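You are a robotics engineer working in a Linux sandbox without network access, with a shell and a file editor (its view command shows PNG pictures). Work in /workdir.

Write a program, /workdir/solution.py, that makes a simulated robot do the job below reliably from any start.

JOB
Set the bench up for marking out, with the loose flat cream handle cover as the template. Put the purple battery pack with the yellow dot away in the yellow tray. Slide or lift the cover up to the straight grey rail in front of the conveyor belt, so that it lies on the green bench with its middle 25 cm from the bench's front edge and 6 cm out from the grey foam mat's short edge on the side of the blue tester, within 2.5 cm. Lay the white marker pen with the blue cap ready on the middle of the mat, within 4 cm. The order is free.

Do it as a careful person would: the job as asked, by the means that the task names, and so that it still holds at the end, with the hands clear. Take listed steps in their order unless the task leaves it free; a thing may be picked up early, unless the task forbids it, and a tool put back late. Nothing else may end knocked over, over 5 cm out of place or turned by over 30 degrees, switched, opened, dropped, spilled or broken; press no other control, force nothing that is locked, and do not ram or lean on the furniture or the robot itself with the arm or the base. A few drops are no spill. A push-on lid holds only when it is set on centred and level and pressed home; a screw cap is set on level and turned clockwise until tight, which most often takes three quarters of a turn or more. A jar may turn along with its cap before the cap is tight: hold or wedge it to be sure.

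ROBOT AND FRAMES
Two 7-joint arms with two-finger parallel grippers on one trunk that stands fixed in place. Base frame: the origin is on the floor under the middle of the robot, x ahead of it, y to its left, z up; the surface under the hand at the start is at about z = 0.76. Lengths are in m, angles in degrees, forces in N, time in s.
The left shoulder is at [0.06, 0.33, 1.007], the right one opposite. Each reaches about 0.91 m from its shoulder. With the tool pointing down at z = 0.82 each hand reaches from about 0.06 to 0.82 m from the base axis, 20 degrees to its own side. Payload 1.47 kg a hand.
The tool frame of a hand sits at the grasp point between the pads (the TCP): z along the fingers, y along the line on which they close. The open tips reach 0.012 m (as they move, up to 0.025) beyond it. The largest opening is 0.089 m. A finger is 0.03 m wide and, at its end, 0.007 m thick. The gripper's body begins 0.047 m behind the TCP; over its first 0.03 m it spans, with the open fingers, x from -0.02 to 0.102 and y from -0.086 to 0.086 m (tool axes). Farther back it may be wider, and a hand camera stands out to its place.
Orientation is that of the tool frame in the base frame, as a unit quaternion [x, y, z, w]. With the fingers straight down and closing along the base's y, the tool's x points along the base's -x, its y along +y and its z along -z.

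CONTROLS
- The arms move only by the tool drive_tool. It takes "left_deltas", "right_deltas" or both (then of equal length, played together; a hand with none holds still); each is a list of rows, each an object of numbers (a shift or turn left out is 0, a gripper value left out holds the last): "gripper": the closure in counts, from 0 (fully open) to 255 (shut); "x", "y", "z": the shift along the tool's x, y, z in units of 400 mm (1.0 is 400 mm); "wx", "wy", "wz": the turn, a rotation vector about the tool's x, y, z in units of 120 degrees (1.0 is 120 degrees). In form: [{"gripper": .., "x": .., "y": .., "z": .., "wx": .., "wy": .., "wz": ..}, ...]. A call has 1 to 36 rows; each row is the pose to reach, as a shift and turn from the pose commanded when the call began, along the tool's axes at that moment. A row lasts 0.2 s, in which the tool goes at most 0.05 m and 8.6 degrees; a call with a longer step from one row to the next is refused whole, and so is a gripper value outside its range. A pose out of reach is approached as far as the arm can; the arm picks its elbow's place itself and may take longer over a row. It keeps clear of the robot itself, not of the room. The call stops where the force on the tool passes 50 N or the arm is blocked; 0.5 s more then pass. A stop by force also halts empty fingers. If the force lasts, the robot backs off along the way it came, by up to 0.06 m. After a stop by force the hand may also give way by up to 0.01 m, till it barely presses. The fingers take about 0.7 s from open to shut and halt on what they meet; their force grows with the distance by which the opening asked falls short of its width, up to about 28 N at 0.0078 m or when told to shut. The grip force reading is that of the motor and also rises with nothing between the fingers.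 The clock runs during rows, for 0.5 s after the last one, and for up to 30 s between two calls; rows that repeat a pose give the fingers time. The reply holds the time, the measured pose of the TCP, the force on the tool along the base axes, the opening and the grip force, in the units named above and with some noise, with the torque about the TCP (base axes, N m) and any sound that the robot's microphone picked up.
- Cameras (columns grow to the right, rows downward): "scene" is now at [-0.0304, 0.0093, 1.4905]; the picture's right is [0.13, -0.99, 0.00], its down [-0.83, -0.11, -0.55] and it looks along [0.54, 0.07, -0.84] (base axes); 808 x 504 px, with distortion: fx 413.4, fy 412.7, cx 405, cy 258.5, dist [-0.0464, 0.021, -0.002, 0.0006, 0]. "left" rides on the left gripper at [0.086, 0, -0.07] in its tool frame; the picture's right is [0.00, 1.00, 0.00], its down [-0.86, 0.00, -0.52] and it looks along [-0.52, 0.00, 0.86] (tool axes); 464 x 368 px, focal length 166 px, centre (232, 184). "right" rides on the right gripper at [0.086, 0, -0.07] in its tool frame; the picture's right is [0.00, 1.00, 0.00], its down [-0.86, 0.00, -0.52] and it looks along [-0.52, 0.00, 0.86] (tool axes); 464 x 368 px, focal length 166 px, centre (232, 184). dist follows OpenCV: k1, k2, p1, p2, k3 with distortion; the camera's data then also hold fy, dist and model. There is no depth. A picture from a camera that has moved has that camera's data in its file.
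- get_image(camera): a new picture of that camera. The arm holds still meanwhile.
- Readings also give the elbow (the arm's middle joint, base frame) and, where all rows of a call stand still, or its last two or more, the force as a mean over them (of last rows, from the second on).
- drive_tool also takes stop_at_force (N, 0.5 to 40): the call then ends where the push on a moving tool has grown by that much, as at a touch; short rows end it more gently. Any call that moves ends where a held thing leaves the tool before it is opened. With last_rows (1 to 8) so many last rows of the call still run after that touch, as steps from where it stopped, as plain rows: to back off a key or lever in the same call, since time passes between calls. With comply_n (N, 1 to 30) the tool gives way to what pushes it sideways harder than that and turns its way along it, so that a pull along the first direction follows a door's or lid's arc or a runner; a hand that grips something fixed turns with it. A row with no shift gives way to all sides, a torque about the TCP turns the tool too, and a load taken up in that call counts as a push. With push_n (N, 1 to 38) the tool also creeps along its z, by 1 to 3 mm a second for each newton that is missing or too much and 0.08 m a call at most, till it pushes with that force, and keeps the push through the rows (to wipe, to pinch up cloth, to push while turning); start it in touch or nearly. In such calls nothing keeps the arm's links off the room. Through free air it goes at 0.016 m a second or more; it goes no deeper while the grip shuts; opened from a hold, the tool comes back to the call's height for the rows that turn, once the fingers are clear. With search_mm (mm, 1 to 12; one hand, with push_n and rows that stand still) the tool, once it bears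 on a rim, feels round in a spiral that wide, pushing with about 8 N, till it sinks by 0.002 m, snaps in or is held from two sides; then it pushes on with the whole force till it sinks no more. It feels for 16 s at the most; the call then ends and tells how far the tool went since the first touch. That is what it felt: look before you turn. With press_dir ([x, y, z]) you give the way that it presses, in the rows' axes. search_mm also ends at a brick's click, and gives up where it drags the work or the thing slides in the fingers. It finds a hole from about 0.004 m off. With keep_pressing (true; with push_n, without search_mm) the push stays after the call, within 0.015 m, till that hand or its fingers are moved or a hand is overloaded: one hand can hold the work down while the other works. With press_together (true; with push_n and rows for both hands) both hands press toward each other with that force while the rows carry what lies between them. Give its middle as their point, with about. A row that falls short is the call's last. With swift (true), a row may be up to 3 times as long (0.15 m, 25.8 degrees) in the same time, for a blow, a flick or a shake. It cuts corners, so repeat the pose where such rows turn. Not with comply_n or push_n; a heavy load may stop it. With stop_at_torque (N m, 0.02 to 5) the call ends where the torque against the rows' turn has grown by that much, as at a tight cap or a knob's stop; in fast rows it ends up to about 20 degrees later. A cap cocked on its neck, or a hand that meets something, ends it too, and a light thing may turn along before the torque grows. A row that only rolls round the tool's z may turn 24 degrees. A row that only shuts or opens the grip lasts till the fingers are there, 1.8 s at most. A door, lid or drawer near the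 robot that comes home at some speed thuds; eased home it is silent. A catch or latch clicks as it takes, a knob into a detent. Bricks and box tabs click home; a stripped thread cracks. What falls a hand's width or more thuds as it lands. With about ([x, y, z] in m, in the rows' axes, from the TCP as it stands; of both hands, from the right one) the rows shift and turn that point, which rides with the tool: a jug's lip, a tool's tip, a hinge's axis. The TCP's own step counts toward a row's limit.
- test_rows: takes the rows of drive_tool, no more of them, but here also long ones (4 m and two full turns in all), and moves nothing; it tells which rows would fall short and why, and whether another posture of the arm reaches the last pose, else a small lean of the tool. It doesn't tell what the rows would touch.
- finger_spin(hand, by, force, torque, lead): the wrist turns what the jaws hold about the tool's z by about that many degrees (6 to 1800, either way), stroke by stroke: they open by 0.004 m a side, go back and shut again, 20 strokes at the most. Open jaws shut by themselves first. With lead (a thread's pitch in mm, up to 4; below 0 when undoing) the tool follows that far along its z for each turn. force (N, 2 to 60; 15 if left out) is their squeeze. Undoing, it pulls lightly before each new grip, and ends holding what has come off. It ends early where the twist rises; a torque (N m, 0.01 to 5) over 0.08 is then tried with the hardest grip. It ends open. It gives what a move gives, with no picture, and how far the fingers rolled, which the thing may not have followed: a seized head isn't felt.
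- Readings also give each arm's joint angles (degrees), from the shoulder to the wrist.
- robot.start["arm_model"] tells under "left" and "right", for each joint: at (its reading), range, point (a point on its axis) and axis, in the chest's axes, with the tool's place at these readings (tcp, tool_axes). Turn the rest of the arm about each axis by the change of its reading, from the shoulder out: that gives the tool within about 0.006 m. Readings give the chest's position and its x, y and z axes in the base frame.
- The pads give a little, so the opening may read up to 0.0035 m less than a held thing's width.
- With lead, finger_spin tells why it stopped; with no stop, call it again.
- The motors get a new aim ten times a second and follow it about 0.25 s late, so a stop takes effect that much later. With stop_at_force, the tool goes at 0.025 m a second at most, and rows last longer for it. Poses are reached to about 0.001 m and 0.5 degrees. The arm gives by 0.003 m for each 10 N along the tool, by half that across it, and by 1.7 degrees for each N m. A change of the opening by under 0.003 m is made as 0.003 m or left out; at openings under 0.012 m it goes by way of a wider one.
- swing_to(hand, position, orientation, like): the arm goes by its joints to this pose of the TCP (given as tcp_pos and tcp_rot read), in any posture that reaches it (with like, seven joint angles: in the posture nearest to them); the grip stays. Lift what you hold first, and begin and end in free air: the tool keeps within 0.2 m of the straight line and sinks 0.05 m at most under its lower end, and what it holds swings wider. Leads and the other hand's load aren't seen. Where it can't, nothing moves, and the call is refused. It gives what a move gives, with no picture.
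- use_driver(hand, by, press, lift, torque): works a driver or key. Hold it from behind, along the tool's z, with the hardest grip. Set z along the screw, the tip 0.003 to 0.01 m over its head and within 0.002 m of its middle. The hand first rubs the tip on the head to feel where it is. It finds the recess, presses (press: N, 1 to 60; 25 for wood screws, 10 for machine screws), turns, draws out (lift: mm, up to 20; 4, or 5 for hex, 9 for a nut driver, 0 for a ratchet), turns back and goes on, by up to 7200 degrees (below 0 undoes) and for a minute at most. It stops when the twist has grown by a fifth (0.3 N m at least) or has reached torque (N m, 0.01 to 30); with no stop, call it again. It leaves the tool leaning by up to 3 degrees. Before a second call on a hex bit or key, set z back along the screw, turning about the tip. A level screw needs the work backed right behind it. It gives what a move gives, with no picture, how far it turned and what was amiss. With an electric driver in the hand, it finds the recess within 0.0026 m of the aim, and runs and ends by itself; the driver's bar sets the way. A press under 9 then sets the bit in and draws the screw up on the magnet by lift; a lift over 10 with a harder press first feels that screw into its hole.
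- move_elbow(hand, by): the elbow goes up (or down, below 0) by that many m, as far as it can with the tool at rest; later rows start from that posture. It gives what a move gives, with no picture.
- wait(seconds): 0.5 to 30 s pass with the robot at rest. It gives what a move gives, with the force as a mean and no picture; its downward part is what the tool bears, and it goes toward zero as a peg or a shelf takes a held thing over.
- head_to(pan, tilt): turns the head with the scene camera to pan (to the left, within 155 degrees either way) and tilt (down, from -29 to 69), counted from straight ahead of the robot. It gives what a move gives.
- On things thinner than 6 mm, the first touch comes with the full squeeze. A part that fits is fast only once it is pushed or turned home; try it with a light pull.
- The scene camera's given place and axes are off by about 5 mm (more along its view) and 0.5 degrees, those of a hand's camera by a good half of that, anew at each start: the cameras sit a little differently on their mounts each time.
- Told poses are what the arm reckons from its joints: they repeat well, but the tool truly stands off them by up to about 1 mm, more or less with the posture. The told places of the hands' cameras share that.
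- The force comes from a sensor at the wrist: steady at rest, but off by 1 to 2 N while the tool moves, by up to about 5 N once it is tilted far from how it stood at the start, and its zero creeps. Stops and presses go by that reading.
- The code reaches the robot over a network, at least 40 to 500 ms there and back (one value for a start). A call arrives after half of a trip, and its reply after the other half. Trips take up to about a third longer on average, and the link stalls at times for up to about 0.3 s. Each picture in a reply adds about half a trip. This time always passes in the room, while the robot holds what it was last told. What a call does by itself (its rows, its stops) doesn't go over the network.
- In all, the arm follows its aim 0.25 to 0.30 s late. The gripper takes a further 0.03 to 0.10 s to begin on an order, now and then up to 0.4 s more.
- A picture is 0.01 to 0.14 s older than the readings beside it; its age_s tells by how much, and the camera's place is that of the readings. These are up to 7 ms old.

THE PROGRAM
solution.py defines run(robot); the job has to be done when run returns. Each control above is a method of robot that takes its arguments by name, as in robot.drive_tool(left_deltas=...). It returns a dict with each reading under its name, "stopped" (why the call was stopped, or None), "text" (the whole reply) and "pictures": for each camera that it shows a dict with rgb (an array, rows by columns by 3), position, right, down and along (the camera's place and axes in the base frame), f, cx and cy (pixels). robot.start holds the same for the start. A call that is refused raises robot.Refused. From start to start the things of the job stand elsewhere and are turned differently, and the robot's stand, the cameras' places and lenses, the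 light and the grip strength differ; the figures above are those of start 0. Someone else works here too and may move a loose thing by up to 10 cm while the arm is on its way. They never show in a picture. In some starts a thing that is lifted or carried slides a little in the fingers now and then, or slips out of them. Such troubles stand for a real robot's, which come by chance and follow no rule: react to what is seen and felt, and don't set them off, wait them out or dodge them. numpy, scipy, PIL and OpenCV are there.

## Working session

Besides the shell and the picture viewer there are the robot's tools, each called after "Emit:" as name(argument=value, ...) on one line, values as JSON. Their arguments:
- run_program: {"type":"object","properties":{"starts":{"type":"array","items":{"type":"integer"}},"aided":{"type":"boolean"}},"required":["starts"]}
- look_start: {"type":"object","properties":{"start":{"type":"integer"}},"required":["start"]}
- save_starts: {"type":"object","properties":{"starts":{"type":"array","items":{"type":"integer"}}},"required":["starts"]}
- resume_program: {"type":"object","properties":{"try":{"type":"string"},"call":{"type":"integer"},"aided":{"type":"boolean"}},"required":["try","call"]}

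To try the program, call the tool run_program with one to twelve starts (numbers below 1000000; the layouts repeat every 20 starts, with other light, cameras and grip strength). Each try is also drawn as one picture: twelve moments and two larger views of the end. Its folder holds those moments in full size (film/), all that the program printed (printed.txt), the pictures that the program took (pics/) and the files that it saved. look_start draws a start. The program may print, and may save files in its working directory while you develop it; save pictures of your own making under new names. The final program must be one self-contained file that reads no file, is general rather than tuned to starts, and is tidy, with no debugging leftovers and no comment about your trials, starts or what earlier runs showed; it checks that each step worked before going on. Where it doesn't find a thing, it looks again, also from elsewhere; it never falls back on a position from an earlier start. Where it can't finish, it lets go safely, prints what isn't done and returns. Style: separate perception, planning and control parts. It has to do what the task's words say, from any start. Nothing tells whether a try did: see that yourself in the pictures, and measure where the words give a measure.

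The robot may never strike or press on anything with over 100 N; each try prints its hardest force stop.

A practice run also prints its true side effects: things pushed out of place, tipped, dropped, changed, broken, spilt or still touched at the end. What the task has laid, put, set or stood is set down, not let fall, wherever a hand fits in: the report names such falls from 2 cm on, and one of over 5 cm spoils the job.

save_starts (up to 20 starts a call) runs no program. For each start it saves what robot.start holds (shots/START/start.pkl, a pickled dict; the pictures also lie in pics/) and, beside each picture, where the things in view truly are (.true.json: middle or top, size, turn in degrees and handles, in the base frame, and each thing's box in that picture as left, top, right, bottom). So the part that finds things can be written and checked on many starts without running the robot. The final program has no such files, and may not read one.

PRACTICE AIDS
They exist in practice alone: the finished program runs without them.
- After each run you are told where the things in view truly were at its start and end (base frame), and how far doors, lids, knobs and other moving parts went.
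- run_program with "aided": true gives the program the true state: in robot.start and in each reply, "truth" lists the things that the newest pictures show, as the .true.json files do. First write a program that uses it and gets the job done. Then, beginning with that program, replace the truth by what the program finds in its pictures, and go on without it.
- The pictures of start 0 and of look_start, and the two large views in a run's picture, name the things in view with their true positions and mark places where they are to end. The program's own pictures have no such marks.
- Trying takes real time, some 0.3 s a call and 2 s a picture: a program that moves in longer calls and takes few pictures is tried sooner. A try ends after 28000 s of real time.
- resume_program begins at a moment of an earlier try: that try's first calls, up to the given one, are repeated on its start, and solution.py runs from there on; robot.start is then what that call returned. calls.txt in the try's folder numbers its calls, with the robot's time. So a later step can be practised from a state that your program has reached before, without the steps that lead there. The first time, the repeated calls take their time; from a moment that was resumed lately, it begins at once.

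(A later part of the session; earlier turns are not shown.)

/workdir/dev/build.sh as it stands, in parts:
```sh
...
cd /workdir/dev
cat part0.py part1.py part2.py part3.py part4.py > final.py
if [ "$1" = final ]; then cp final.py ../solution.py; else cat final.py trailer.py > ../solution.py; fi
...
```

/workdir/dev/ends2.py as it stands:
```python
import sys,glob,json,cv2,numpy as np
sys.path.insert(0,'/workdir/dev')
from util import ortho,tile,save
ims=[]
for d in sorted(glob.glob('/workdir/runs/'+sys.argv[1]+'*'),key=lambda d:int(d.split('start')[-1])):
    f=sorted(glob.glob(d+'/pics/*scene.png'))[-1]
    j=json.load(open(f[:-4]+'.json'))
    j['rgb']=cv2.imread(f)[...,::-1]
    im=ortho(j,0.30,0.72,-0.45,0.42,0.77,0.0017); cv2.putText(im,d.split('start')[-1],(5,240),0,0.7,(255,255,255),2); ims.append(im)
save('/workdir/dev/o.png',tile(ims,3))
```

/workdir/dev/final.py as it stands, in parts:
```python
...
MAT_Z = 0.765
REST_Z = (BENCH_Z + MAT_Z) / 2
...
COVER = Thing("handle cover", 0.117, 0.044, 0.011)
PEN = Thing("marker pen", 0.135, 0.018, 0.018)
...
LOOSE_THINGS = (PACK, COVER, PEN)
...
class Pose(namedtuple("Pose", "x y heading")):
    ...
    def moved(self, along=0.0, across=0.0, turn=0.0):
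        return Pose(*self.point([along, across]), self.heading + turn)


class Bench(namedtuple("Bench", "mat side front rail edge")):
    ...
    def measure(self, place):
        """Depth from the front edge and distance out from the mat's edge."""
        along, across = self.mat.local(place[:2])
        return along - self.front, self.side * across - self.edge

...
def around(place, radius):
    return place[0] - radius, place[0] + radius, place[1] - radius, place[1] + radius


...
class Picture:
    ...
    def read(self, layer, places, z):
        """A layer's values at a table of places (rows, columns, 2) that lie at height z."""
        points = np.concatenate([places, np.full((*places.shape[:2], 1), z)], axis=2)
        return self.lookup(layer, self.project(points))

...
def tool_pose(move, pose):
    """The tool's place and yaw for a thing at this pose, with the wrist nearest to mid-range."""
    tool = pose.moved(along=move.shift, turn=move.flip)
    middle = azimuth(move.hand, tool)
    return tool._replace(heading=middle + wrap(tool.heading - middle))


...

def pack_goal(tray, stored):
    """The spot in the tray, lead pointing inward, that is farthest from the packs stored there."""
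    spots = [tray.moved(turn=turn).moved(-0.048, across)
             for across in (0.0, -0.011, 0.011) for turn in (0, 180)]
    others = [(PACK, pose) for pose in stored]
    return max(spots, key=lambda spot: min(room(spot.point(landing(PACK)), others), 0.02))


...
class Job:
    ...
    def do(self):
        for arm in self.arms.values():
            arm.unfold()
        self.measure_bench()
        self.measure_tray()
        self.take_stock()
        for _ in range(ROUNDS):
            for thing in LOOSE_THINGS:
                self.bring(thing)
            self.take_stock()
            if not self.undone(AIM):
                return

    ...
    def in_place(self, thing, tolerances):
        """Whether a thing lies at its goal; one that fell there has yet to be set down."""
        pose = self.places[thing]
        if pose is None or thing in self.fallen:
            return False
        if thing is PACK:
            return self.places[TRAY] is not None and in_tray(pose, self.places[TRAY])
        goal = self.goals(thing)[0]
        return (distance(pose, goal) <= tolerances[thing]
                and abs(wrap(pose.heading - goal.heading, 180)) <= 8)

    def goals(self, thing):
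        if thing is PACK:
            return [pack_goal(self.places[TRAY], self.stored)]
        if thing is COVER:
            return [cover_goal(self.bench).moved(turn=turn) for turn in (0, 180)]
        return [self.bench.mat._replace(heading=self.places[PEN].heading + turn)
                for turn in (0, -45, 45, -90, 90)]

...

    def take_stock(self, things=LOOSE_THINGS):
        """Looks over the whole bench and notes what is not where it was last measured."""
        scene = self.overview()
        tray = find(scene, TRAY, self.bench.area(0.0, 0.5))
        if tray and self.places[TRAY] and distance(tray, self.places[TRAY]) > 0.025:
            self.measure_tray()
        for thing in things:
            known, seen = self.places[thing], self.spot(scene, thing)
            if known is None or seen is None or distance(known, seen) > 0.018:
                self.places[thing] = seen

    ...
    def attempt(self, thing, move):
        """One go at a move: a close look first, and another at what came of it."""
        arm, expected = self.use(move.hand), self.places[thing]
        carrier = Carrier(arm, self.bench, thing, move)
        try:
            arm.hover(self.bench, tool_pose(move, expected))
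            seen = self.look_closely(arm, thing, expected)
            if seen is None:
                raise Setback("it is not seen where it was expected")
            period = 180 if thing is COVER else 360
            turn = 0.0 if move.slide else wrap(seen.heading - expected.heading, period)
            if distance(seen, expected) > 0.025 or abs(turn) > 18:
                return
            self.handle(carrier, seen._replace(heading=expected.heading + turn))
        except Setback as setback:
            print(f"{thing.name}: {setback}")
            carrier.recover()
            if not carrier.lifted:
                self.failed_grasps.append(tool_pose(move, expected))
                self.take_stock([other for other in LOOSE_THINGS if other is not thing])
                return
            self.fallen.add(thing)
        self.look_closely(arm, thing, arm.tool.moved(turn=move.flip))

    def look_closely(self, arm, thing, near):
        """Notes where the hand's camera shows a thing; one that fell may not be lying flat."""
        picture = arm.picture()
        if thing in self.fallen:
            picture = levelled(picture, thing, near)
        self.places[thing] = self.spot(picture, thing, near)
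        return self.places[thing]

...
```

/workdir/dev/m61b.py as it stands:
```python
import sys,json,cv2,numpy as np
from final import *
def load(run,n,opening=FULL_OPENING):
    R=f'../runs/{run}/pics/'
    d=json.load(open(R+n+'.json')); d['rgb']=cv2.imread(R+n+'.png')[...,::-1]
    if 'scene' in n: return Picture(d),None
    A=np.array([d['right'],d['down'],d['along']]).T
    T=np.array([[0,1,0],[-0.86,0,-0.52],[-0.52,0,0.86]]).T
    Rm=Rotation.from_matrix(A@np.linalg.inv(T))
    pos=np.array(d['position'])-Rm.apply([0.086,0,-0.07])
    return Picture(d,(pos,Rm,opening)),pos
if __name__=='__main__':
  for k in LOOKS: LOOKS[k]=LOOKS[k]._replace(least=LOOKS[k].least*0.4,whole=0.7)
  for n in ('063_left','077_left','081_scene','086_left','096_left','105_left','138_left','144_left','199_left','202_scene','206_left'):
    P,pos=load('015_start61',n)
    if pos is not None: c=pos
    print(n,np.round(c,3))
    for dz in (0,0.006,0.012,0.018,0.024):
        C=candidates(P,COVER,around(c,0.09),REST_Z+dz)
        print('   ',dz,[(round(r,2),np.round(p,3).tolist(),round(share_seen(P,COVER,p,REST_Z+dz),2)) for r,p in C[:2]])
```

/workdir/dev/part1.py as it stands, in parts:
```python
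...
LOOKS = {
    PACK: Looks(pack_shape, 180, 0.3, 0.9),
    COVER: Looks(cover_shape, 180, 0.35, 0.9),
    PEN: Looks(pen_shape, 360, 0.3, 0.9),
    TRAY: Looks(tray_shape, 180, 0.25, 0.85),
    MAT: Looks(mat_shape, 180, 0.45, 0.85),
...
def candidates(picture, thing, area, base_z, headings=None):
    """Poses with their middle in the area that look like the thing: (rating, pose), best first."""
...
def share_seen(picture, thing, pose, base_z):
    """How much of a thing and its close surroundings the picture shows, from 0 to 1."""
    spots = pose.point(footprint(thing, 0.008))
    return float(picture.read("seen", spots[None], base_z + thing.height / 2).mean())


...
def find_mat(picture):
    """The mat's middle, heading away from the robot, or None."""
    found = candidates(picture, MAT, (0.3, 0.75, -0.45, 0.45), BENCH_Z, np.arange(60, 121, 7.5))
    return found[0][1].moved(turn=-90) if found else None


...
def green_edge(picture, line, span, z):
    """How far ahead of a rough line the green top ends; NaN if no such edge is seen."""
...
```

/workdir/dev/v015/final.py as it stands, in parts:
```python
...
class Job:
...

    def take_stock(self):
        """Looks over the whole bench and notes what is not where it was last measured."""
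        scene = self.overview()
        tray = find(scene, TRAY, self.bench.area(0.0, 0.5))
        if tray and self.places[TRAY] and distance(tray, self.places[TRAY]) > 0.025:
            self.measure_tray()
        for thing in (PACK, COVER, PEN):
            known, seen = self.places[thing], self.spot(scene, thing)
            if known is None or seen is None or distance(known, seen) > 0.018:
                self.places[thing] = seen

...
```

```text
truly, at the start (base frame, m): yellow dotted pack middle [0.472, 0.066, 0.774], turned -170.0 degrees; returns tray top [0.44, -0.216, 0.762], turned -90.0 degrees; handle cover middle [0.426, 0.212, 0.771], turned -90.0 degrees; rail right of the mat top [0.595, -0.035, 0.76], turned -90.0 degrees; marker pen middle [0.358, 0.108, 0.774], turned -83.0 degrees; foam mat top [0.47, 0.19, 0.765], turned -90.0 degrees; right flap of the carton of battery packs middle [0.472, 0.464, 0.922], turned to 170.1 degrees (shut 0.0, open 170.0); returns tray middle [0.44, -0.216, 0.775], turned -90.0 degrees; red dotted pack middle [0.463, -0.263, 0.773], turned -7.0 degrees; backing paper middle [0.473, -0.058, 0.761], its own corners [[0.457, -0.069, 0.76], [0.473, -0.077, 0.76], [0.487, -0.048, 0.768], [0.472, -0.039, 0.763]], 100% lying open; battery pack middle [0.492, 0.438, 0.793], turned 170.0 degrees; backing paper middle [0.504, -0.073, 0.761], its own corners [[0.49, -0.068, 0.76], [0.499, -0.087, 0.76], [0.516, -0.077, 0.767], [0.509, -0.059, 0.76]], 100% lying open; backing paper middle [0.504, -0.038, 0.761], its own corners [[0.507, -0.023, 0.76], [0.488, -0.035, 0.76], [0.5, -0.051, 0.767], [0.519, -0.042, 0.761]], 100% lying open; battery pack middle [0.445, 0.429, 0.769], turned -117.0 degrees; tester power switch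 middle [0.523, -0.343, 0.807], turned to -0.0 degrees (shut 0.0, open 24.0); battery pack middle [0.448, 0.476, 0.788], turned -90.0 degrees
truly, at the end (base frame, m): yellow dotted pack middle [0.429, -0.166, 0.773], turned 180.0 degrees; returns tray top [0.44, -0.216, 0.762], turned -90.0 degrees; handle cover middle [0.6, -0.078, 0.766], turned 180.0 degrees; rail right of the mat top [0.595, -0.035, 0.76], turned -90.0 degrees; marker pen middle [0.465, 0.19, 0.775], turned -81.0 degrees; foam mat top [0.47, 0.19, 0.765], turned -90.0 degrees; right flap of the carton of battery packs middle [0.472, 0.464, 0.922], turned to 170.1 degrees (shut 0.0, open 170.0); battery pack middle [0.456, 0.554, 0.885], turned -78.0 degrees; near flap of the carton of battery packs middle [0.283, 0.631, 0.963], turned to 92.0 degrees (shut 0.0, open 120.0); battery pack middle [0.49, 0.591, 0.886], turned 123.0 degrees; battery pack middle [0.52, 0.558, 0.874], turned -67.0 degrees; battery pack middle [0.546, 0.589, 0.894], turned -2.0 degrees; battery pack middle [0.408, 0.593, 0.855], turned 60.0 degrees; battery pack middle [0.458, 0.618, 0.854], turned 74.0 degrees; battery pack middle [0.424, 0.652, 0.867], turned -178.0 degrees; battery pack middle [0.386, 0.584, 0.837], turned 38.0 degrees
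truly, parts that move: right flap of the carton of battery packs turns from 0 (shut) to 170 (open) degrees: 170.1 at the start, 170.1 to 170.1 on the way, 170.1 at the end; tester power switch turns from 0 (shut) to 24 (open) degrees: -0 at the start, -0 to -0 on the way, -0 at the end; test button slides from 0 (shut) to 4 (open) mm: -0 at the start, -0 to -0 on the way, -0 at the end; near flap of the carton of battery packs turns from 0 (shut) to 120 (open) degrees: 92 at the start, 92 to 92 on the way, 92 at the end; charger power switch turns from 0 (shut) to 24 (open) degrees: -0 at the start, -0 to -0 on the way, -0 at the end; gauge vane turns from 0 (shut) to 360 (open) degrees: 0 at the start, 0 to 0 on the way, 0 at the end; fan button slides from 0 (shut) to 1 (open) mm: -0 at the start, -0 to -0 on the way, -0 at the end
Done: the pack is in the tray, the cover at the rail and the pen on the mat.

start 97: the program ran to its end; ended at 157 s after 79 calls; force stops 0; side effects: none; picture: runs/017_start97/film.png
truly, at the start (base frame, m): yellow dotted pack middle [0.419, 0.0, 0.774], turned -127.0 degrees; returns tray top [0.539, -0.316, 0.763], turned -175.0 degrees; handle cover middle [0.387, 0.073, 0.771], turned -90.0 degrees; rail right of the mat top [0.595, -0.085, 0.76], turned -90.0 degrees; marker pen middle [0.567, 0.067, 0.774], turned -150.0 degrees; foam mat top [0.47, 0.14, 0.765], turned -90.0 degrees; tester power switch middle [0.523, -0.393, 0.807], turned to -0.0 degrees (shut 0.0, open 24.0); red dotted pack middle [0.494, -0.343, 0.774], turned -92.0 degrees; returns tray middle [0.539, -0.316, 0.776], turned -175.0 degrees; test button middle [0.526, -0.475, 0.809], slid to -0.0 (shut 0.0, open 0.004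); backing paper middle [0.504, -0.123, 0.761], its own corners [[0.49, -0.118, 0.76], [0.499, -0.137, 0.76], [0.516, -0.127, 0.767], [0.509, -0.109, 0.76]], 100% lying open; backing paper middle [0.473, -0.108, 0.761], its own corners [[0.457, -0.119, 0.76], [0.473, -0.127, 0.76], [0.487, -0.098, 0.768], [0.472, -0.089, 0.763]], 100% lying open; right flap of the carton of battery packs middle [0.472, 0.414, 0.922], turned to 170.1 degrees (shut 0.0, open 170.0); backing paper middle [0.504, -0.088, 0.761], its own corners [[0.506, -0.073, 0.76], [0.488, -0.086, 0.76], [0.502, -0.102, 0.767], [0.519, -0.091, 0.76]], 100% lying open; battery pack middle [0.492, 0.388, 0.793], turned 170.0 degrees; battery pack middle [0.445, 0.379, 0.769], turned -117.0 degrees
truly, at the end (base frame, m): yellow dotted pack middle [0.584, -0.3, 0.774], turned 95.0 degrees; returns tray top [0.539, -0.316, 0.763], turned -175.0 degrees; handle cover middle [0.601, -0.116, 0.766], turned 1.0 degrees; rail right of the mat top [0.595, -0.085, 0.76], turned -90.0 degrees; marker pen middle [0.468, 0.144, 0.774], turned -150.0 degrees; foam mat top [0.47, 0.14, 0.765], turned -90.0 degrees; right flap of the carton of battery packs middle [0.472, 0.414, 0.922], turned to 170.1 degrees (shut 0.0, open 170.0); near flap of the carton of battery packs middle [0.283, 0.581, 0.963], turned to 92.0 degrees (shut 0.0, open 120.0); battery pack middle [0.456, 0.504, 0.885], turned -78.0 degrees; battery pack middle [0.49, 0.541, 0.886], turned 123.0 degrees; battery pack middle [0.546, 0.539, 0.894], turned -2.0 degrees; battery pack middle [0.52, 0.508, 0.874], turned -67.0 degrees; battery pack middle [0.408, 0.543, 0.855], turned 60.0 degrees; battery pack middle [0.424, 0.602, 0.867], turned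 -178.0 degrees; battery pack middle [0.351, 0.602, 0.874], turned 31.0 degrees; battery pack middle [0.458, 0.568, 0.854], turned 74.0 degrees
truly, parts that move: tester power switch turns from 0 (shut) to 24 (open) degrees: -0 at the start, -0 to -0 on the way, -0 at the end; test button slides from 0 (shut) to 4 (open) mm: -0 at the start, -0 to -0 on the way, -0 at the end; right flap of the carton of battery packs turns from 0 (shut) to 170 (open) degrees: 170.1 at the start, 170.1 to 170.1 on the way, 170.1 at the end; charger power switch turns from 0 (shut) to 24 (open) degrees: -0 at the start, -0 to -0 on the way, -0 at the end; near flap of the carton of battery packs turns from 0 (shut) to 120 (open) degrees: 92 at the start, 92 to 92 on the way, 92 at the end
Done: the pack is in the tray, the cover at the rail and the pen on the mat.

start 98: the program ran to its end; ended at 158 s after 98 calls; force stops 0; side effects: none; picture: runs/017_start98/film.png
truly, at the start (base frame, m): yellow dotted pack middle [0.538, 0.051, 0.774], turned 97.0 degrees; returns tray top [0.434, -0.275, 0.762], turned 76.0 degrees; handle cover middle [0.47, 0.266, 0.771], turned -90.0 degrees; rail right of the mat top [0.595, -0.035, 0.76], turned -90.0 degrees; marker pen middle [0.565, 0.172, 0.774], turned -26.0 degrees; foam mat top [0.47, 0.19, 0.765], turned -90.0 degrees; right flap of the carton of battery packs middle [0.472, 0.464, 0.922], turned to 170.1 degrees (shut 0.0, open 170.0); battery pack middle [0.492, 0.438, 0.793], turned 170.0 degrees; backing paper middle [0.473, -0.058, 0.761], its own corners [[0.457, -0.069, 0.76], [0.473, -0.077, 0.76], [0.487, -0.048, 0.768], [0.472, -0.039, 0.763]], 100% lying open; backing paper middle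 [0.504, -0.072, 0.761], its own corners [[0.49, -0.068, 0.76], [0.499, -0.086, 0.76], [0.516, -0.077, 0.767], [0.509, -0.058, 0.76]], 100% lying open; battery pack middle [0.445, 0.429, 0.769], turned -117.0 degrees; backing paper middle [0.504, -0.038, 0.761], its own corners [[0.506, -0.023, 0.76], [0.488, -0.036, 0.76], [0.502, -0.052, 0.767], [0.519, -0.04, 0.76]], 100% lying open; red dotted pack middle [0.423, -0.224, 0.773], turned 159.0 degrees; battery plug middle [0.534, 0.542, 0.903], turned 56.0 degrees; battery pack middle [0.448, 0.476, 0.788], turned -90.0 degrees; battery pack middle [0.456, 0.554, 0.885], turned -78.0 degrees
truly, at the end (base frame, m): yellow dotted pack middle [0.434, -0.323, 0.773], turned -14.0 degrees; returns tray top [0.434, -0.275, 0.762], turned 76.0 degrees; handle cover middle [0.6, -0.072, 0.766], turned 180.0 degrees; rail right of the mat top [0.595, -0.035, 0.76], turned -90.0 degrees; marker pen middle [0.482, 0.193, 0.774], turned -26.0 degrees; foam mat top [0.47, 0.19, 0.765], turned -90.0 degrees; right flap of the carton of battery packs middle [0.472, 0.464, 0.922], turned to 170.1 degrees (shut 0.0, open 170.0); battery pack middle [0.456, 0.554, 0.885], turned -78.0 degrees; near flap of the carton of battery packs middle [0.283, 0.632, 0.963], turned to 92.0 degrees (shut 0.0, open 120.0); battery pack middle [0.49, 0.591, 0.886], turned 123.0 degrees; battery pack middle [0.52, 0.558, 0.874], turned -67.0 degrees; battery pack middle [0.546, 0.59, 0.894], turned -2.0 degrees; battery pack middle [0.408, 0.594, 0.855], turned 60.0 degrees; battery pack middle [0.458, 0.618, 0.854], turned 74.0 degrees; battery pack middle [0.424, 0.652, 0.867], turned -178.0 degrees; battery pack middle [0.385, 0.584, 0.837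], turned 38.0 degrees
truly, parts that move: right flap of the carton of battery packs turns from 0 (shut) to 170 (open) degrees: 170.1 at the start, 170.1 to 170.1 on the way, 170.1 at the end; tester power switch turns from 0 (shut) to 24 (open) degrees: -0 at the start, -0 to -0 on the way, -0 at the end; near flap of the carton of battery packs turns from 0 (shut) to 120 (open) degrees: 92 at the start, 92 to 92 on the way, 92 at the end; test button slides from 0 (shut) to 4 (open) mm: -0 at the start, -0 to -0 on the way, -0 at the end; charger power switch turns from 0 (shut) to 24 (open) degrees: -0 at the start, -0 to -0 on the way, -0 at the end; gauge vane turns from 0 (shut) to 360 (open) degrees: 0 at the start, 0 to 0 on the way, 0 at the end; fan button slides from 0 (shut) to 1 (open) mm: -0 at the start, -0 to -0 on the way, -0 at the end
handle cover: a finger landed on something
Done: the pack is in the tray, the cover at the rail and the pen on the mat.
```

```bash
cd /workdir/dev && python3 ends2.py 017 && ls ../runs/017_start94/film ../runs/017_start94/pics | tr '\n' ' ' | cut -c1-900
```

```text
../runs/017_start94/film: 00_0s.png 01_10s.png 02_32s.png 03_42s.png 04_54s.png 05_69s.png 06_91s.png 07_102s.png 08_109s.png 09_124s.png 10_152s.png 11_152s.png  ../runs/017_start94/pics: 000_left.json 000_left.png 000_right.json 000_right.png 000_scene.json 000_scene.png 007_scene.json 007_scene.png 009_right.json 009_right.png 012_right.json 012_right.png 014_scene.json 014_scene.png 016_right.json 016_right.png 019_right.json 019_right.png 021_scene.json 021_scene.png 025_right.json 025_right.png 032_right.json 032_right.png 039_right.json 039_right.png 045_right.json 045_right.png 052_left.json 052_left.png 059_left.json 059_left.png 069_left.json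 069_left.png 076_scene.json 076_scene.png 078_left.json 078_left.png 081_left.json 081_left.png 085_left.json 085_left.png 090_left.json 090_left.png 097_left.json 097_left.png 106_left.json 106_left.png 110_scene.json 110_scene.png 
```

View /workdir/dev/o.png

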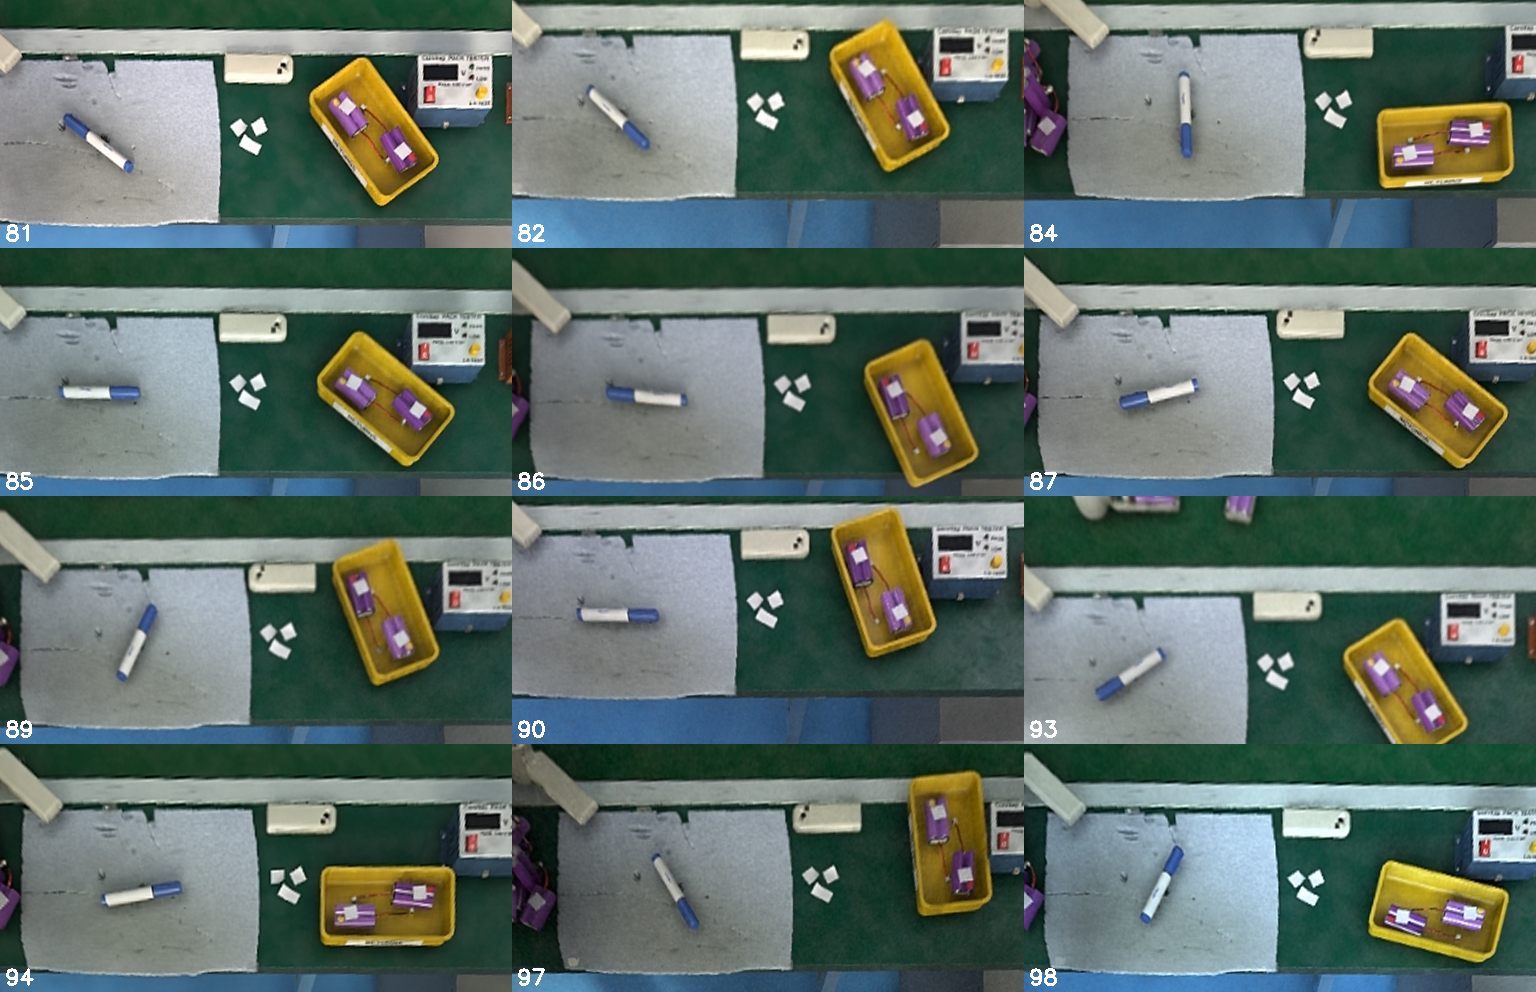

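View /workdir/runs/017_start94/film.png

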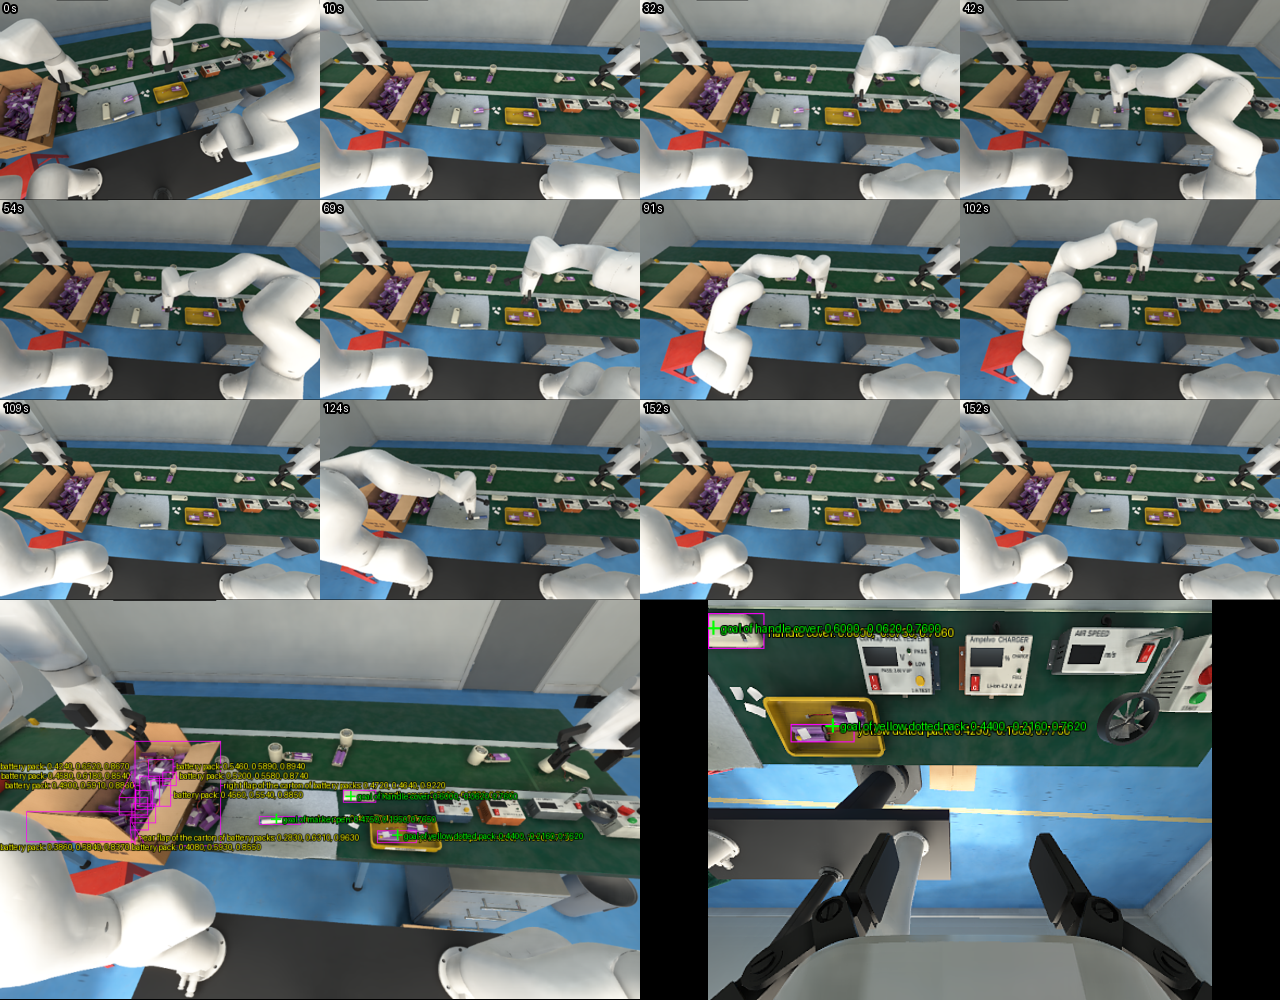

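```bash
cd /workdir/dev && cat > m94.py <<'E'
from m61b import *
R='../runs/017_start94/pics/'
ns=('052_left','059_left','069_left','078_left','081_left','085_left')
ims=[cv2.imread(R+n+'.png') for n in ns]
cv2.imwrite('o.png',np.vstack([np.hstack(ims[i:i+3]) for i in (0,3)]))
for k in LOOKS: LOOKS[k]=LOOKS[k]._replace(least=LOOKS[k].least*0.4,whole=0.7)
for n in ('069_left','076_scene','078_left','081_left','085_left','090_left','110_scene'):
    P,pos=load('017_start94',n)
    print(n,pos is not None and np.round(pos,3))
    for th,c in ((COVER,(0.6,-0.078)),(PEN,(0.36,0.11))):
        C=candidates(P,th,around(c,0.1),REST_Z)
        print('   ',th.name,[(round(r,2),np.round(p,3).tolist(),round(share_seen(P,th,p,REST_Z),2)) for r,p in C[:2]])
E
python3 m94.py
```

```text
069_left [ 0.601 -0.07   0.845]
    handle cover [(0.98, [0.6, -0.075, 90.327], 1.0)]
    marker pen [(0.13, [0.392, 0.029, 139.944], 1.0)]
076_scene False
    handle cover [(0.64, [0.594, -0.095, 88.936], 1.0)]
    marker pen [(0.52, [0.355, 0.096, 277.534], 1.0)]
078_left [0.482 0.19  1.   ]
    handle cover [(0.85, [0.601, -0.084, 89.776], 1.0)]
    marker pen [(0.71, [0.359, 0.105, 276.649], 1.0)]
081_left [0.485 0.191 1.   ]
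    handle cover []
    marker pen [(0.69, [0.361, 0.106, 277.069], 1.0)]
085_left [0.36  0.105 0.845]
    handle cover []
    marker pen [(0.76, [0.419, 0.076, 280.216], 1.0)]
090_left [0.42  0.075 0.845]
    handle cover []
    marker pen [(0.71, [0.417, 0.079, 279.065], 1.0), (0.12, [0.378, 0.017, -1.113], 1.0)]
110_scene False
    handle cover [(0.64, [0.594, -0.095, 88.738], 1.0)]
    marker pen [(0.45, [0.463, 0.178, 279.432], 1.0)]
```

View /workdir/dev/o.png

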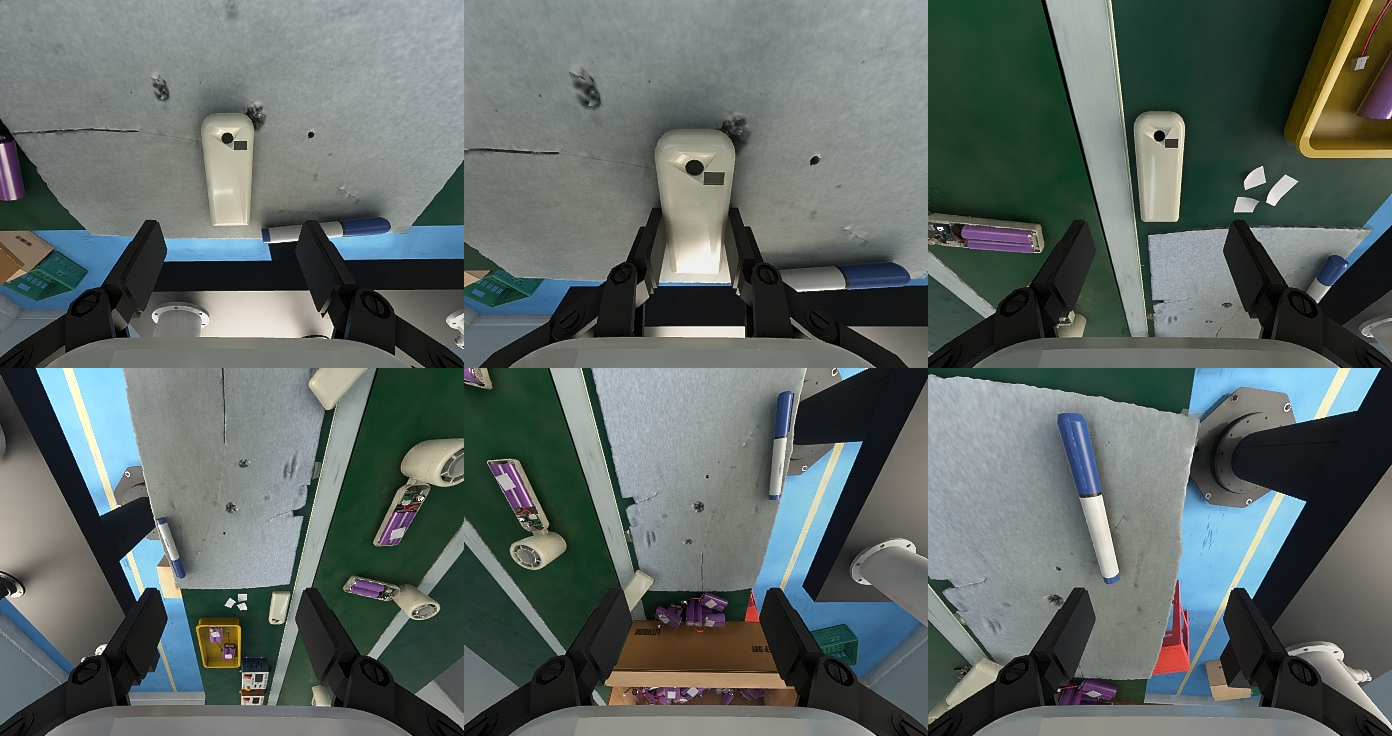

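```bash
cd /workdir/dev && ls ../shots | tr '\n' ' ' | cut -c1-300; cat > ev8.py <<'E'
from m61b import *
import glob,os
def truth(s):
    for n in range(s%20,200,20):
        for f in glob.glob(f'../shots/{n}/**/*.true.json',recursive=True):
            J=json.load(open(f)); J=J if isinstance(J,list) else J.get('things',[])
            for t in J:
                if t['name']=='foam mat' and 'top' in t: return np.array(t['top'][:2])
V=((0.04,0.08),(0.07,0.055),(0.085,0.04),(0.1,0.025))
E=[]
for d in sorted(glob.glob('../runs/01[57]_*')):
    run=d.split('/')[-1]; s=int(run.split('start')[1]); m=truth(s)
    if m is None: continue
    names=sorted(os.path.basename(f)[:-4] for f in glob.glob(d+'/pics/*.png') if '000_' not in f)
    S,_=load(run,names[0]); mat=find_mat(S); Ps=[load(run,n)[0] for n in names[1:3]]
    row=[]
    for c,span in V:
        e=[0.2-green_edge(P,mat.moved(c,-0.2,90),span,MAT_Z) for P in Ps]
        g=mat.moved(0.13,-(np.nanmean(e)+0.06))
        row.append((g.y-(m[1]-0.252))*1000 + (np.nan if np.isnan(e).any() else 0))
    E.append(row); print(s,round(mat.heading,1),np.round(row,1))
print(np.nanmean(E,0).round(1),np.nanstd(E,0).round(1),np.nanmax(np.abs(E),0).round(1),np.isnan(E).sum(0))
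E
python3 ev8.py
```

```text
0 1 10 11 12 13 14 15 16 17 18 19 2 3 4 5 6 7 8 9 
60 0.6 [-4.1 -2.1 -1.1  0.9]
61 -0.1 [-5.9 -3.1 -1.6 -0.1]
63 0.0 [-3.9 -1.6 -0.1  1.9]
66 0.1 [-5.7 -4.7 -2.7 -1.7]
68 0.1 [-5.7 -2.7 -2.2  0.3]
69 0.3 [-4.6 -2.6 -1.6 -1.1]
71 -0.3 [-8.2 -5.2 -4.2 -2.2]
72 -0.0 [-4.3 -2.3 -1.1  1.2]
75 -0.2 [-4.1 -1.6  0.4  2.9]
76 -0.1 [-6.6 -3.1 -2.6  0.4]
78 0.9 [-3.6 -1.6 -0.8  1.4]
79 0.8 [-3.9 -2.4 -0.9  0.6]
81 -0.1 [-7.5 -5.  -4.3 -1. ]
82 -0.2 [-6.3 -3.3 -2.8 -0.3]
84 0.8 [-4.1 -1.6 -1.4  0.9]
85 0.0 [-2.5 -0.3  0.7  2.7]
86 0.2 [-4.  -2.  -1.   0.5]
87 0.0 [-6.4 -4.4 -2.9 -0.9]
89 0.1 [-4.2 -2.7 -1.9 -0.7]
90 0.6 [-5.  -3.5 -2.5 -1. ]
93 0.1 [-6.7 -5.4 -2.9 -2.4]
94 -0.2 [-7.4 -5.4 -3.9 -1.9]
97 0.6 [-3.6 -2.1 -1.3  0.9]
98 -0.4 [-5.  -2.5 -1.   1. ]
[-5.1 -3.  -1.8  0.1] [1.4 1.4 1.3 1.4] [8.2 5.4 4.3 2.9] [0 0 0 0]
```

```bash
cd /workdir/dev && mkdir -p v017 && cp part*.py final.py v017/ && python3 - <<'E'
def sub(a,b):
    global p
    assert p.count(a)==1,(a,p.count(a))
    p=p.replace(a,b)
p=open('part2.py').read()
sub('''def pack_goal(''','''def off_the_mat(bench, cover):
    """Whether a cover that lies along the rail has its whole length on the green top."""
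    return bench.measure(cover)[1] > COVER.length / 2 - 0.006


def pack_goal(''')
open('part2.py','w').write(p)
p=open('part4.py').read()
sub('''        goal = self.goals(thing)[0]
''','''        if thing is COVER and not off_the_mat(self.bench, pose):
            return False
        goal = self.goals(thing)[0]
''')
sub("    def take_stock(self, things=LOOSE_THINGS):","    def take_stock(self):")
sub('''        for thing in things:
            known, seen''','''        for thing in LOOSE_THINGS:
            known, seen''')
sub('''                self.failed_grasps.append(tool_pose(move, expected))
                self.take_stock([other for other in LOOSE_THINGS if other is not thing])
                return
''','''                self.rethink(thing, tool_pose(move, expected))
                return
''')
sub('''    def look_closely(self''','''    def rethink(self, thing, grasp):
        """After a grasp came to nothing: notes it, and looks whether anything has been moved."""
        self.failed_grasps.append(grasp)
        last_seen = self.places[thing]
        self.take_stock()
        self.places[thing] = self.places[thing] or last_seen

    def look_closely(self''')
open('part4.py','w').write(p)
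E
./build.sh final && cmp final.py ../solution.py && sed -n '/def attempt/,/def handle/p' ../solution.py
```

```text
1226 final.py
    def attempt(self, thing, move):
        """One go at a move: a close look first, and another at what came of it."""
        arm, expected = self.use(move.hand), self.places[thing]
        carrier = Carrier(arm, self.bench, thing, move)
        try:
            arm.hover(self.bench, tool_pose(move, expected))
            seen = self.look_closely(arm, thing, expected)
            if seen is None:
                raise Setback("it is not seen where it was expected")
            period = 180 if thing is COVER else 360
            turn = 0.0 if move.slide else wrap(seen.heading - expected.heading, period)
            if distance(seen, expected) > 0.025 or abs(turn) > 18:
                return
            self.handle(carrier, seen._replace(heading=expected.heading + turn))
        except Setback as setback:
            print(f"{thing.name}: {setback}")
            carrier.recover()
            if not carrier.lifted:
                self.rethink(thing, tool_pose(move, expected))
                return
            self.fallen.add(thing)
        self.look_closely(arm, thing, arm.tool.moved(turn=move.flip))

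    def rethink(self, thing, grasp):
        """After a grasp came to nothing: notes it, and looks whether anything has been moved."""
        self.failed_grasps.append(grasp)
        last_seen = self.places[thing]
        self.take_stock()
        self.places[thing] = self.places[thing] or last_seen

    def look_closely(self, arm, thing, near):
        """Notes where the hand's camera shows a thing; one that fell may not be lying flat."""
        picture = arm.picture()
        if thing in self.fallen:
            picture = levelled(picture, thing, near)
        self.places[thing] = self.spot(picture, thing, near)
        return self.places[thing]

    def handle(self, carrier, pose):
```

Emit:
run_program(starts=[100,103,108,111,112,115,116,119,121,124,133,134])

```text
start 100: the program ran to its end; ended at 190 s after 108 calls; force stops 0; side effects: none; picture: runs/018_start100/film.png
truly, at the start (base frame, m): yellow dotted pack middle [0.418, 0.097, 0.774], turned -16.0 degrees; returns tray top [0.487, -0.242, 0.762], turned -176.0 degrees; handle cover middle [0.47, 0.325, 0.771], turned -90.0 degrees; rail right of the mat top [0.645, -0.035, 0.76], turned -90.0 degrees; marker pen middle [0.601, 0.13, 0.774], turned 152.0 degrees; foam mat top [0.52, 0.19, 0.765], turned -90.0 degrees; right flap of the carton of battery packs middle [0.522, 0.464, 0.922], turned to 170.1 degrees (shut 0.0, open 170.0); battery pack middle [0.542, 0.438, 0.793], turned 170.0 degrees; battery pack middle [0.495, 0.429, 0.769], turned -117.0 degrees; battery pack middle [0.498, 0.476, 0.788], turned -90.0 degrees; battery pack middle [0.506, 0.554, 0.885], turned -78.0 degrees; battery pack middle [0.53, 0.468, 0.769], turned 82.0 degrees; battery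 pack middle [0.609, 0.466, 0.787], turned -108.0 degrees; battery pack middle [0.57, 0.558, 0.874], turned -67.0 degrees; battery pack middle [0.599, 0.477, 0.769], turned -17.0 degrees; battery pack middle [0.54, 0.591, 0.886], turned 123.0 degrees
truly, at the end (base frame, m): yellow dotted pack middle [0.531, -0.229, 0.773], turned 95.0 degrees; returns tray top [0.487, -0.242, 0.762], turned -176.0 degrees; handle cover middle [0.651, -0.066, 0.766], turned -180.0 degrees; rail right of the mat top [0.645, -0.035, 0.76], turned -90.0 degrees; marker pen middle [0.515, 0.195, 0.773], turned 139.0 degrees; foam mat top [0.52, 0.19, 0.765], turned -90.0 degrees; near flap of the carton of battery packs middle [0.333, 0.631, 0.963], turned to 92.0 degrees (shut 0.0, open 120.0); right flap of the carton of battery packs middle [0.522, 0.464, 0.922], turned to 170.1 degrees (shut 0.0, open 170.0); battery pack middle [0.506, 0.554, 0.885], turned -78.0 degrees; battery pack middle [0.54, 0.591, 0.886], turned 123.0 degrees; battery pack middle [0.458, 0.593, 0.855], turned 60.0 degrees; battery pack middle [0.401, 0.652, 0.874], turned 31.0 degrees; battery pack middle [0.371, 0.602, 0.851], turned 87.0 degrees; battery pack middle [0.57, 0.558, 0.874], turned -67.0 degrees; battery pack middle [0.436, 0.584, 0.837], turned 38.0 degrees; battery pack middle [0.474, 0.652, 0.867], turned -178.0 degrees
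truly, parts that move: right flap of the carton of battery packs turns from 0 (shut) to 170 (open) degrees: 170.1 at the start, 170.1 to 170.1 on the way, 170.1 at the end; near flap of the carton of battery packs turns from 0 (shut) to 120 (open) degrees: 92 at the start, 92 to 92 on the way, 92 at the end; tester power switch turns from 0 (shut) to 24 (open) degrees: -0 at the start, -0 to -0 on the way, -0 at the end; test button slides from 0 (shut) to 4 (open) mm: -0 at the start, -0 to -0 on the way, -0 at the end; charger power switch turns from 0 (shut) to 24 (open) degrees: -0 at the start, -0 to -0 on the way, -0 at the end; gauge vane turns from 0 (shut) to 360 (open) degrees: 0 at the start, 0 to 0 on the way, 0 at the end; fan button slides from 0 (shut) to 1 (open) mm: -0 at the start, -0 to -0 on the way, -0 at the end
marker pen: it is not seen where it was expected
Done: the pack is in the tray, the cover at the rail and the pen on the mat.

start 103: the program ran to its end; ended at 194 s after 102 calls; force stops 0; side effects: none; picture: runs/018_start103/film.png
truly, at the start (base frame, m): yellow dotted pack middle [0.525, 0.152, 0.774], turned -15.0 degrees; returns tray top [0.459, -0.217, 0.762], turned 173.0 degrees; handle cover middle [0.344, 0.118, 0.771], turned -90.0 degrees; rail right of the mat top [0.545, -0.035, 0.76], turned -90.0 degrees; marker pen middle [0.481, 0.33, 0.774], turned -91.0 degrees; foam mat top [0.42, 0.19, 0.765], turned -90.0 degrees; right flap of the carton of battery packs middle [0.422, 0.464, 0.922], turned to 170.1 degrees (shut 0.0, open 170.0); battery pack middle [0.442, 0.438, 0.793], turned 170.0 degrees; battery plug middle [0.484, 0.542, 0.903], turned 56.0 degrees; backing paper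 middle [0.454, -0.072, 0.761], its own corners [[0.44, -0.068, 0.76], [0.449, -0.087, 0.76], [0.466, -0.077, 0.767], [0.459, -0.059, 0.76]], 100% lying open; backing paper middle [0.454, -0.038, 0.761], its own corners [[0.456, -0.023, 0.76], [0.438, -0.036, 0.76], [0.452, -0.052, 0.767], [0.469, -0.041, 0.76]], 100% lying open; backing paper middle [0.423, -0.058, 0.761], its own corners [[0.407, -0.069, 0.76], [0.423, -0.077, 0.76], [0.437, -0.048, 0.768], [0.422, -0.039, 0.763]], 100% lying open; battery pack middle [0.406, 0.554, 0.885], turned -78.0 degrees; battery pack middle [0.395, 0.429, 0.769], turned -117.0 degrees; battery pack middle [0.398, 0.476, 0.788], turned -90.0 degrees; battery pack middle [0.47, 0.558, 0.874], turned -67.0 degrees
truly, at the end (base frame, m): yellow dotted pack middle [0.51, -0.212, 0.773], turned 83.0 degrees; returns tray top [0.459, -0.217, 0.762], turned 173.0 degrees; handle cover middle [0.55, -0.062, 0.766], turned 1.0 degrees; rail right of the mat top [0.545, -0.035, 0.76], turned -90.0 degrees; marker pen middle [0.426, 0.194, 0.774], turned -89.0 degrees; foam mat top [0.42, 0.19, 0.765], turned -90.0 degrees; right flap of the carton of battery packs middle [0.422, 0.464, 0.922], turned to 170.1 degrees (shut 0.0, open 170.0); battery pack middle [0.406, 0.554, 0.885], turned -78.0 degrees; battery pack middle [0.44, 0.591, 0.886], turned 123.0 degrees; battery pack middle [0.496, 0.589, 0.894], turned -2.0 degrees; battery pack middle [0.47, 0.558, 0.874], turned -67.0 degrees; far flap of the carton of battery packs middle [0.607, 0.624, 0.962], turned to 81.0 degrees (shut 0.0, open 120.0); near flap of the carton of battery packs middle [0.233, 0.631, 0.963], turned to 92.0 degrees (shut 0.0, open 120.0); battery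 pack middle [0.54, 0.57, 0.875], turned 53.0 degrees; battery pack middle [0.457, 0.633, 0.868], turned 145.0 degrees; battery pack middle [0.507, 0.625, 0.875], turned -44.0 degrees
truly, parts that move: right flap of the carton of battery packs turns from 0 (shut) to 170 (open) degrees: 170.1 at the start, 170.1 to 170.1 on the way, 170.1 at the end; far flap of the carton of battery packs turns from 0 (shut) to 120 (open) degrees: 81 at the start, 81 to 81 on the way, 81 at the end; near flap of the carton of battery packs turns from 0 (shut) to 120 (open) degrees: 92 at the start, 92 to 92 on the way, 92 at the end; tester power switch turns from 0 (shut) to 24 (open) degrees: -0 at the start, -0 to -0 on the way, -0 at the end; charger power switch turns from 0 (shut) to 24 (open) degrees: -0 at the start, -0 to -0 on the way, -0 at the end; test button slides from 0 (shut) to 4 (open) mm: -0 at the start, -0 to -0 on the way, -0 at the end; gauge vane turns from 0 (shut) to 360 (open) degrees: 0 at the start, 0 to 0 on the way, 0 at the end; fan button slides from 0 (shut) to 1 (open) mm: -0 at the start, -0 to -0 on the way, -0 at the end
handle cover: the fingers did not close on it as planned
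Done: the pack is in the tray, the cover at the rail and the pen on the mat.

start 108: the program ran to its end; ended at 168 s after 91 calls; force stops 0; side effects: none; picture: runs/018_start108/film.png
truly, at the start (base frame, m): yellow dotted pack middle [0.516, 0.033, 0.774], turned 97.0 degrees; returns tray top [0.47, -0.22, 0.762], turned -6.0 degrees; handle cover middle [0.36, 0.177, 0.771], turned -90.0 degrees; rail right of the mat top [0.545, -0.035, 0.76], turned -90.0 degrees; marker pen middle [0.483, 0.281, 0.774], turned -89.0 degrees; foam mat top [0.42, 0.19, 0.765], turned -90.0 degrees; backing paper middle [0.454, -0.072, 0.761], its own corners [[0.44, -0.068, 0.76], [0.449, -0.087, 0.76], [0.466, -0.077, 0.767], [0.459, -0.059, 0.76]], 100% lying open; backing paper middle [0.454, -0.038, 0.761], its own corners [[0.456, -0.023, 0.76], [0.438, -0.036, 0.76], [0.452, -0.052, 0.767], [0.469, -0.041, 0.76]], 100% lying open; backing paper middle [0.423, -0.058, 0.761], its own corners [[0.407, -0.069, 0.76], [0.423, -0.077, 0.76], [0.437, -0.048, 0.768], [0.422, -0.039, 0.763]], 100% lying open; red dotted pack middle [0.519, -0.202, 0.773], turned 77.0 degrees; right flap of the carton of battery packs middle [0.422, 0.464, 0.922], turned to 170.1 degrees (shut 0.0, open 170.0); returns tray middle [0.47, -0.22, 0.775], turned -6.0 degrees; tester power switch middle [0.473, -0.343, 0.807], turned to -0.0 degrees (shut 0.0, open 24.0); battery pack middle [0.442, 0.438, 0.793], turned 170.0 degrees; battery pack middle [0.737, 0.001, 0.774], turned 77.0 degrees; battery pack middle [0.395, 0.429, 0.769], turned -117.0 degrees
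truly, at the end (base frame, m): yellow dotted pack middle [0.421, -0.225, 0.773], turned -97.0 degrees; returns tray top [0.47, -0.22, 0.762], turned -6.0 degrees; handle cover middle [0.552, -0.064, 0.766], turned 0.0 degrees; rail right of the mat top [0.545, -0.035, 0.76], turned -90.0 degrees; marker pen middle [0.422, 0.199, 0.774], turned -87.0 degrees; foam mat top [0.42, 0.19, 0.765], turned -90.0 degrees; right flap of the carton of battery packs middle [0.422, 0.464, 0.922], turned to 170.1 degrees (shut 0.0, open 170.0); battery pack middle [0.406, 0.554, 0.885], turned -78.0 degrees; battery pack middle [0.44, 0.591, 0.886], turned 123.0 degrees; battery pack middle [0.496, 0.589, 0.894], turned -2.0 degrees; battery pack middle [0.47, 0.558, 0.874], turned -67.0 degrees; far flap of the carton of battery packs middle [0.607, 0.624, 0.962], turned to 81.0 degrees (shut 0.0, open 120.0); near flap of the carton of battery packs middle [0.233, 0.631, 0.963], turned to 92.0 degrees (shut 0.0, open 120.0); battery pack middle [0.54, 0.57, 0.875], turned 53.0 degrees; battery pack middle [0.457, 0.633, 0.868], turned 145.0 degrees; battery pack middle [0.358, 0.593, 0.855], turned 60.0 degrees
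truly, parts that move: right flap of the carton of battery packs turns from 0 (shut) to 170 (open) degrees: 170.1 at the start, 170.1 to 170.1 on the way, 170.1 at the end; tester power switch turns from 0 (shut) to 24 (open) degrees: -0 at the start, -0 to -0 on the way, -0 at the end; far flap of the carton of battery packs turns from 0 (shut) to 120 (open) degrees: 81 at the start, 81 to 81 on the way, 81 at the end; near flap of the carton of battery packs turns from 0 (shut) to 120 (open) degrees: 92 at the start, 92 to 92 on the way, 92 at the end; test button slides from 0 (shut) to 4 (open) mm: -0 at the start, -0 to -0 on the way, -0 at the end; charger power switch turns from 0 (shut) to 24 (open) degrees: -0 at the start, -0 to -0 on the way, -0 at the end; fan button slides from 0 (shut) to 1 (open) mm: -0 at the start, -0 to -0 on the way, -0 at the end
handle cover: it is not seen where it was expected
Done: the pack is in the tray, the cover at the rail and the pen on the mat.

start 111: the program ran to its end; ended at 160 s after 99 calls; force stops 0; side effects: none; picture: runs/018_start111/film.png
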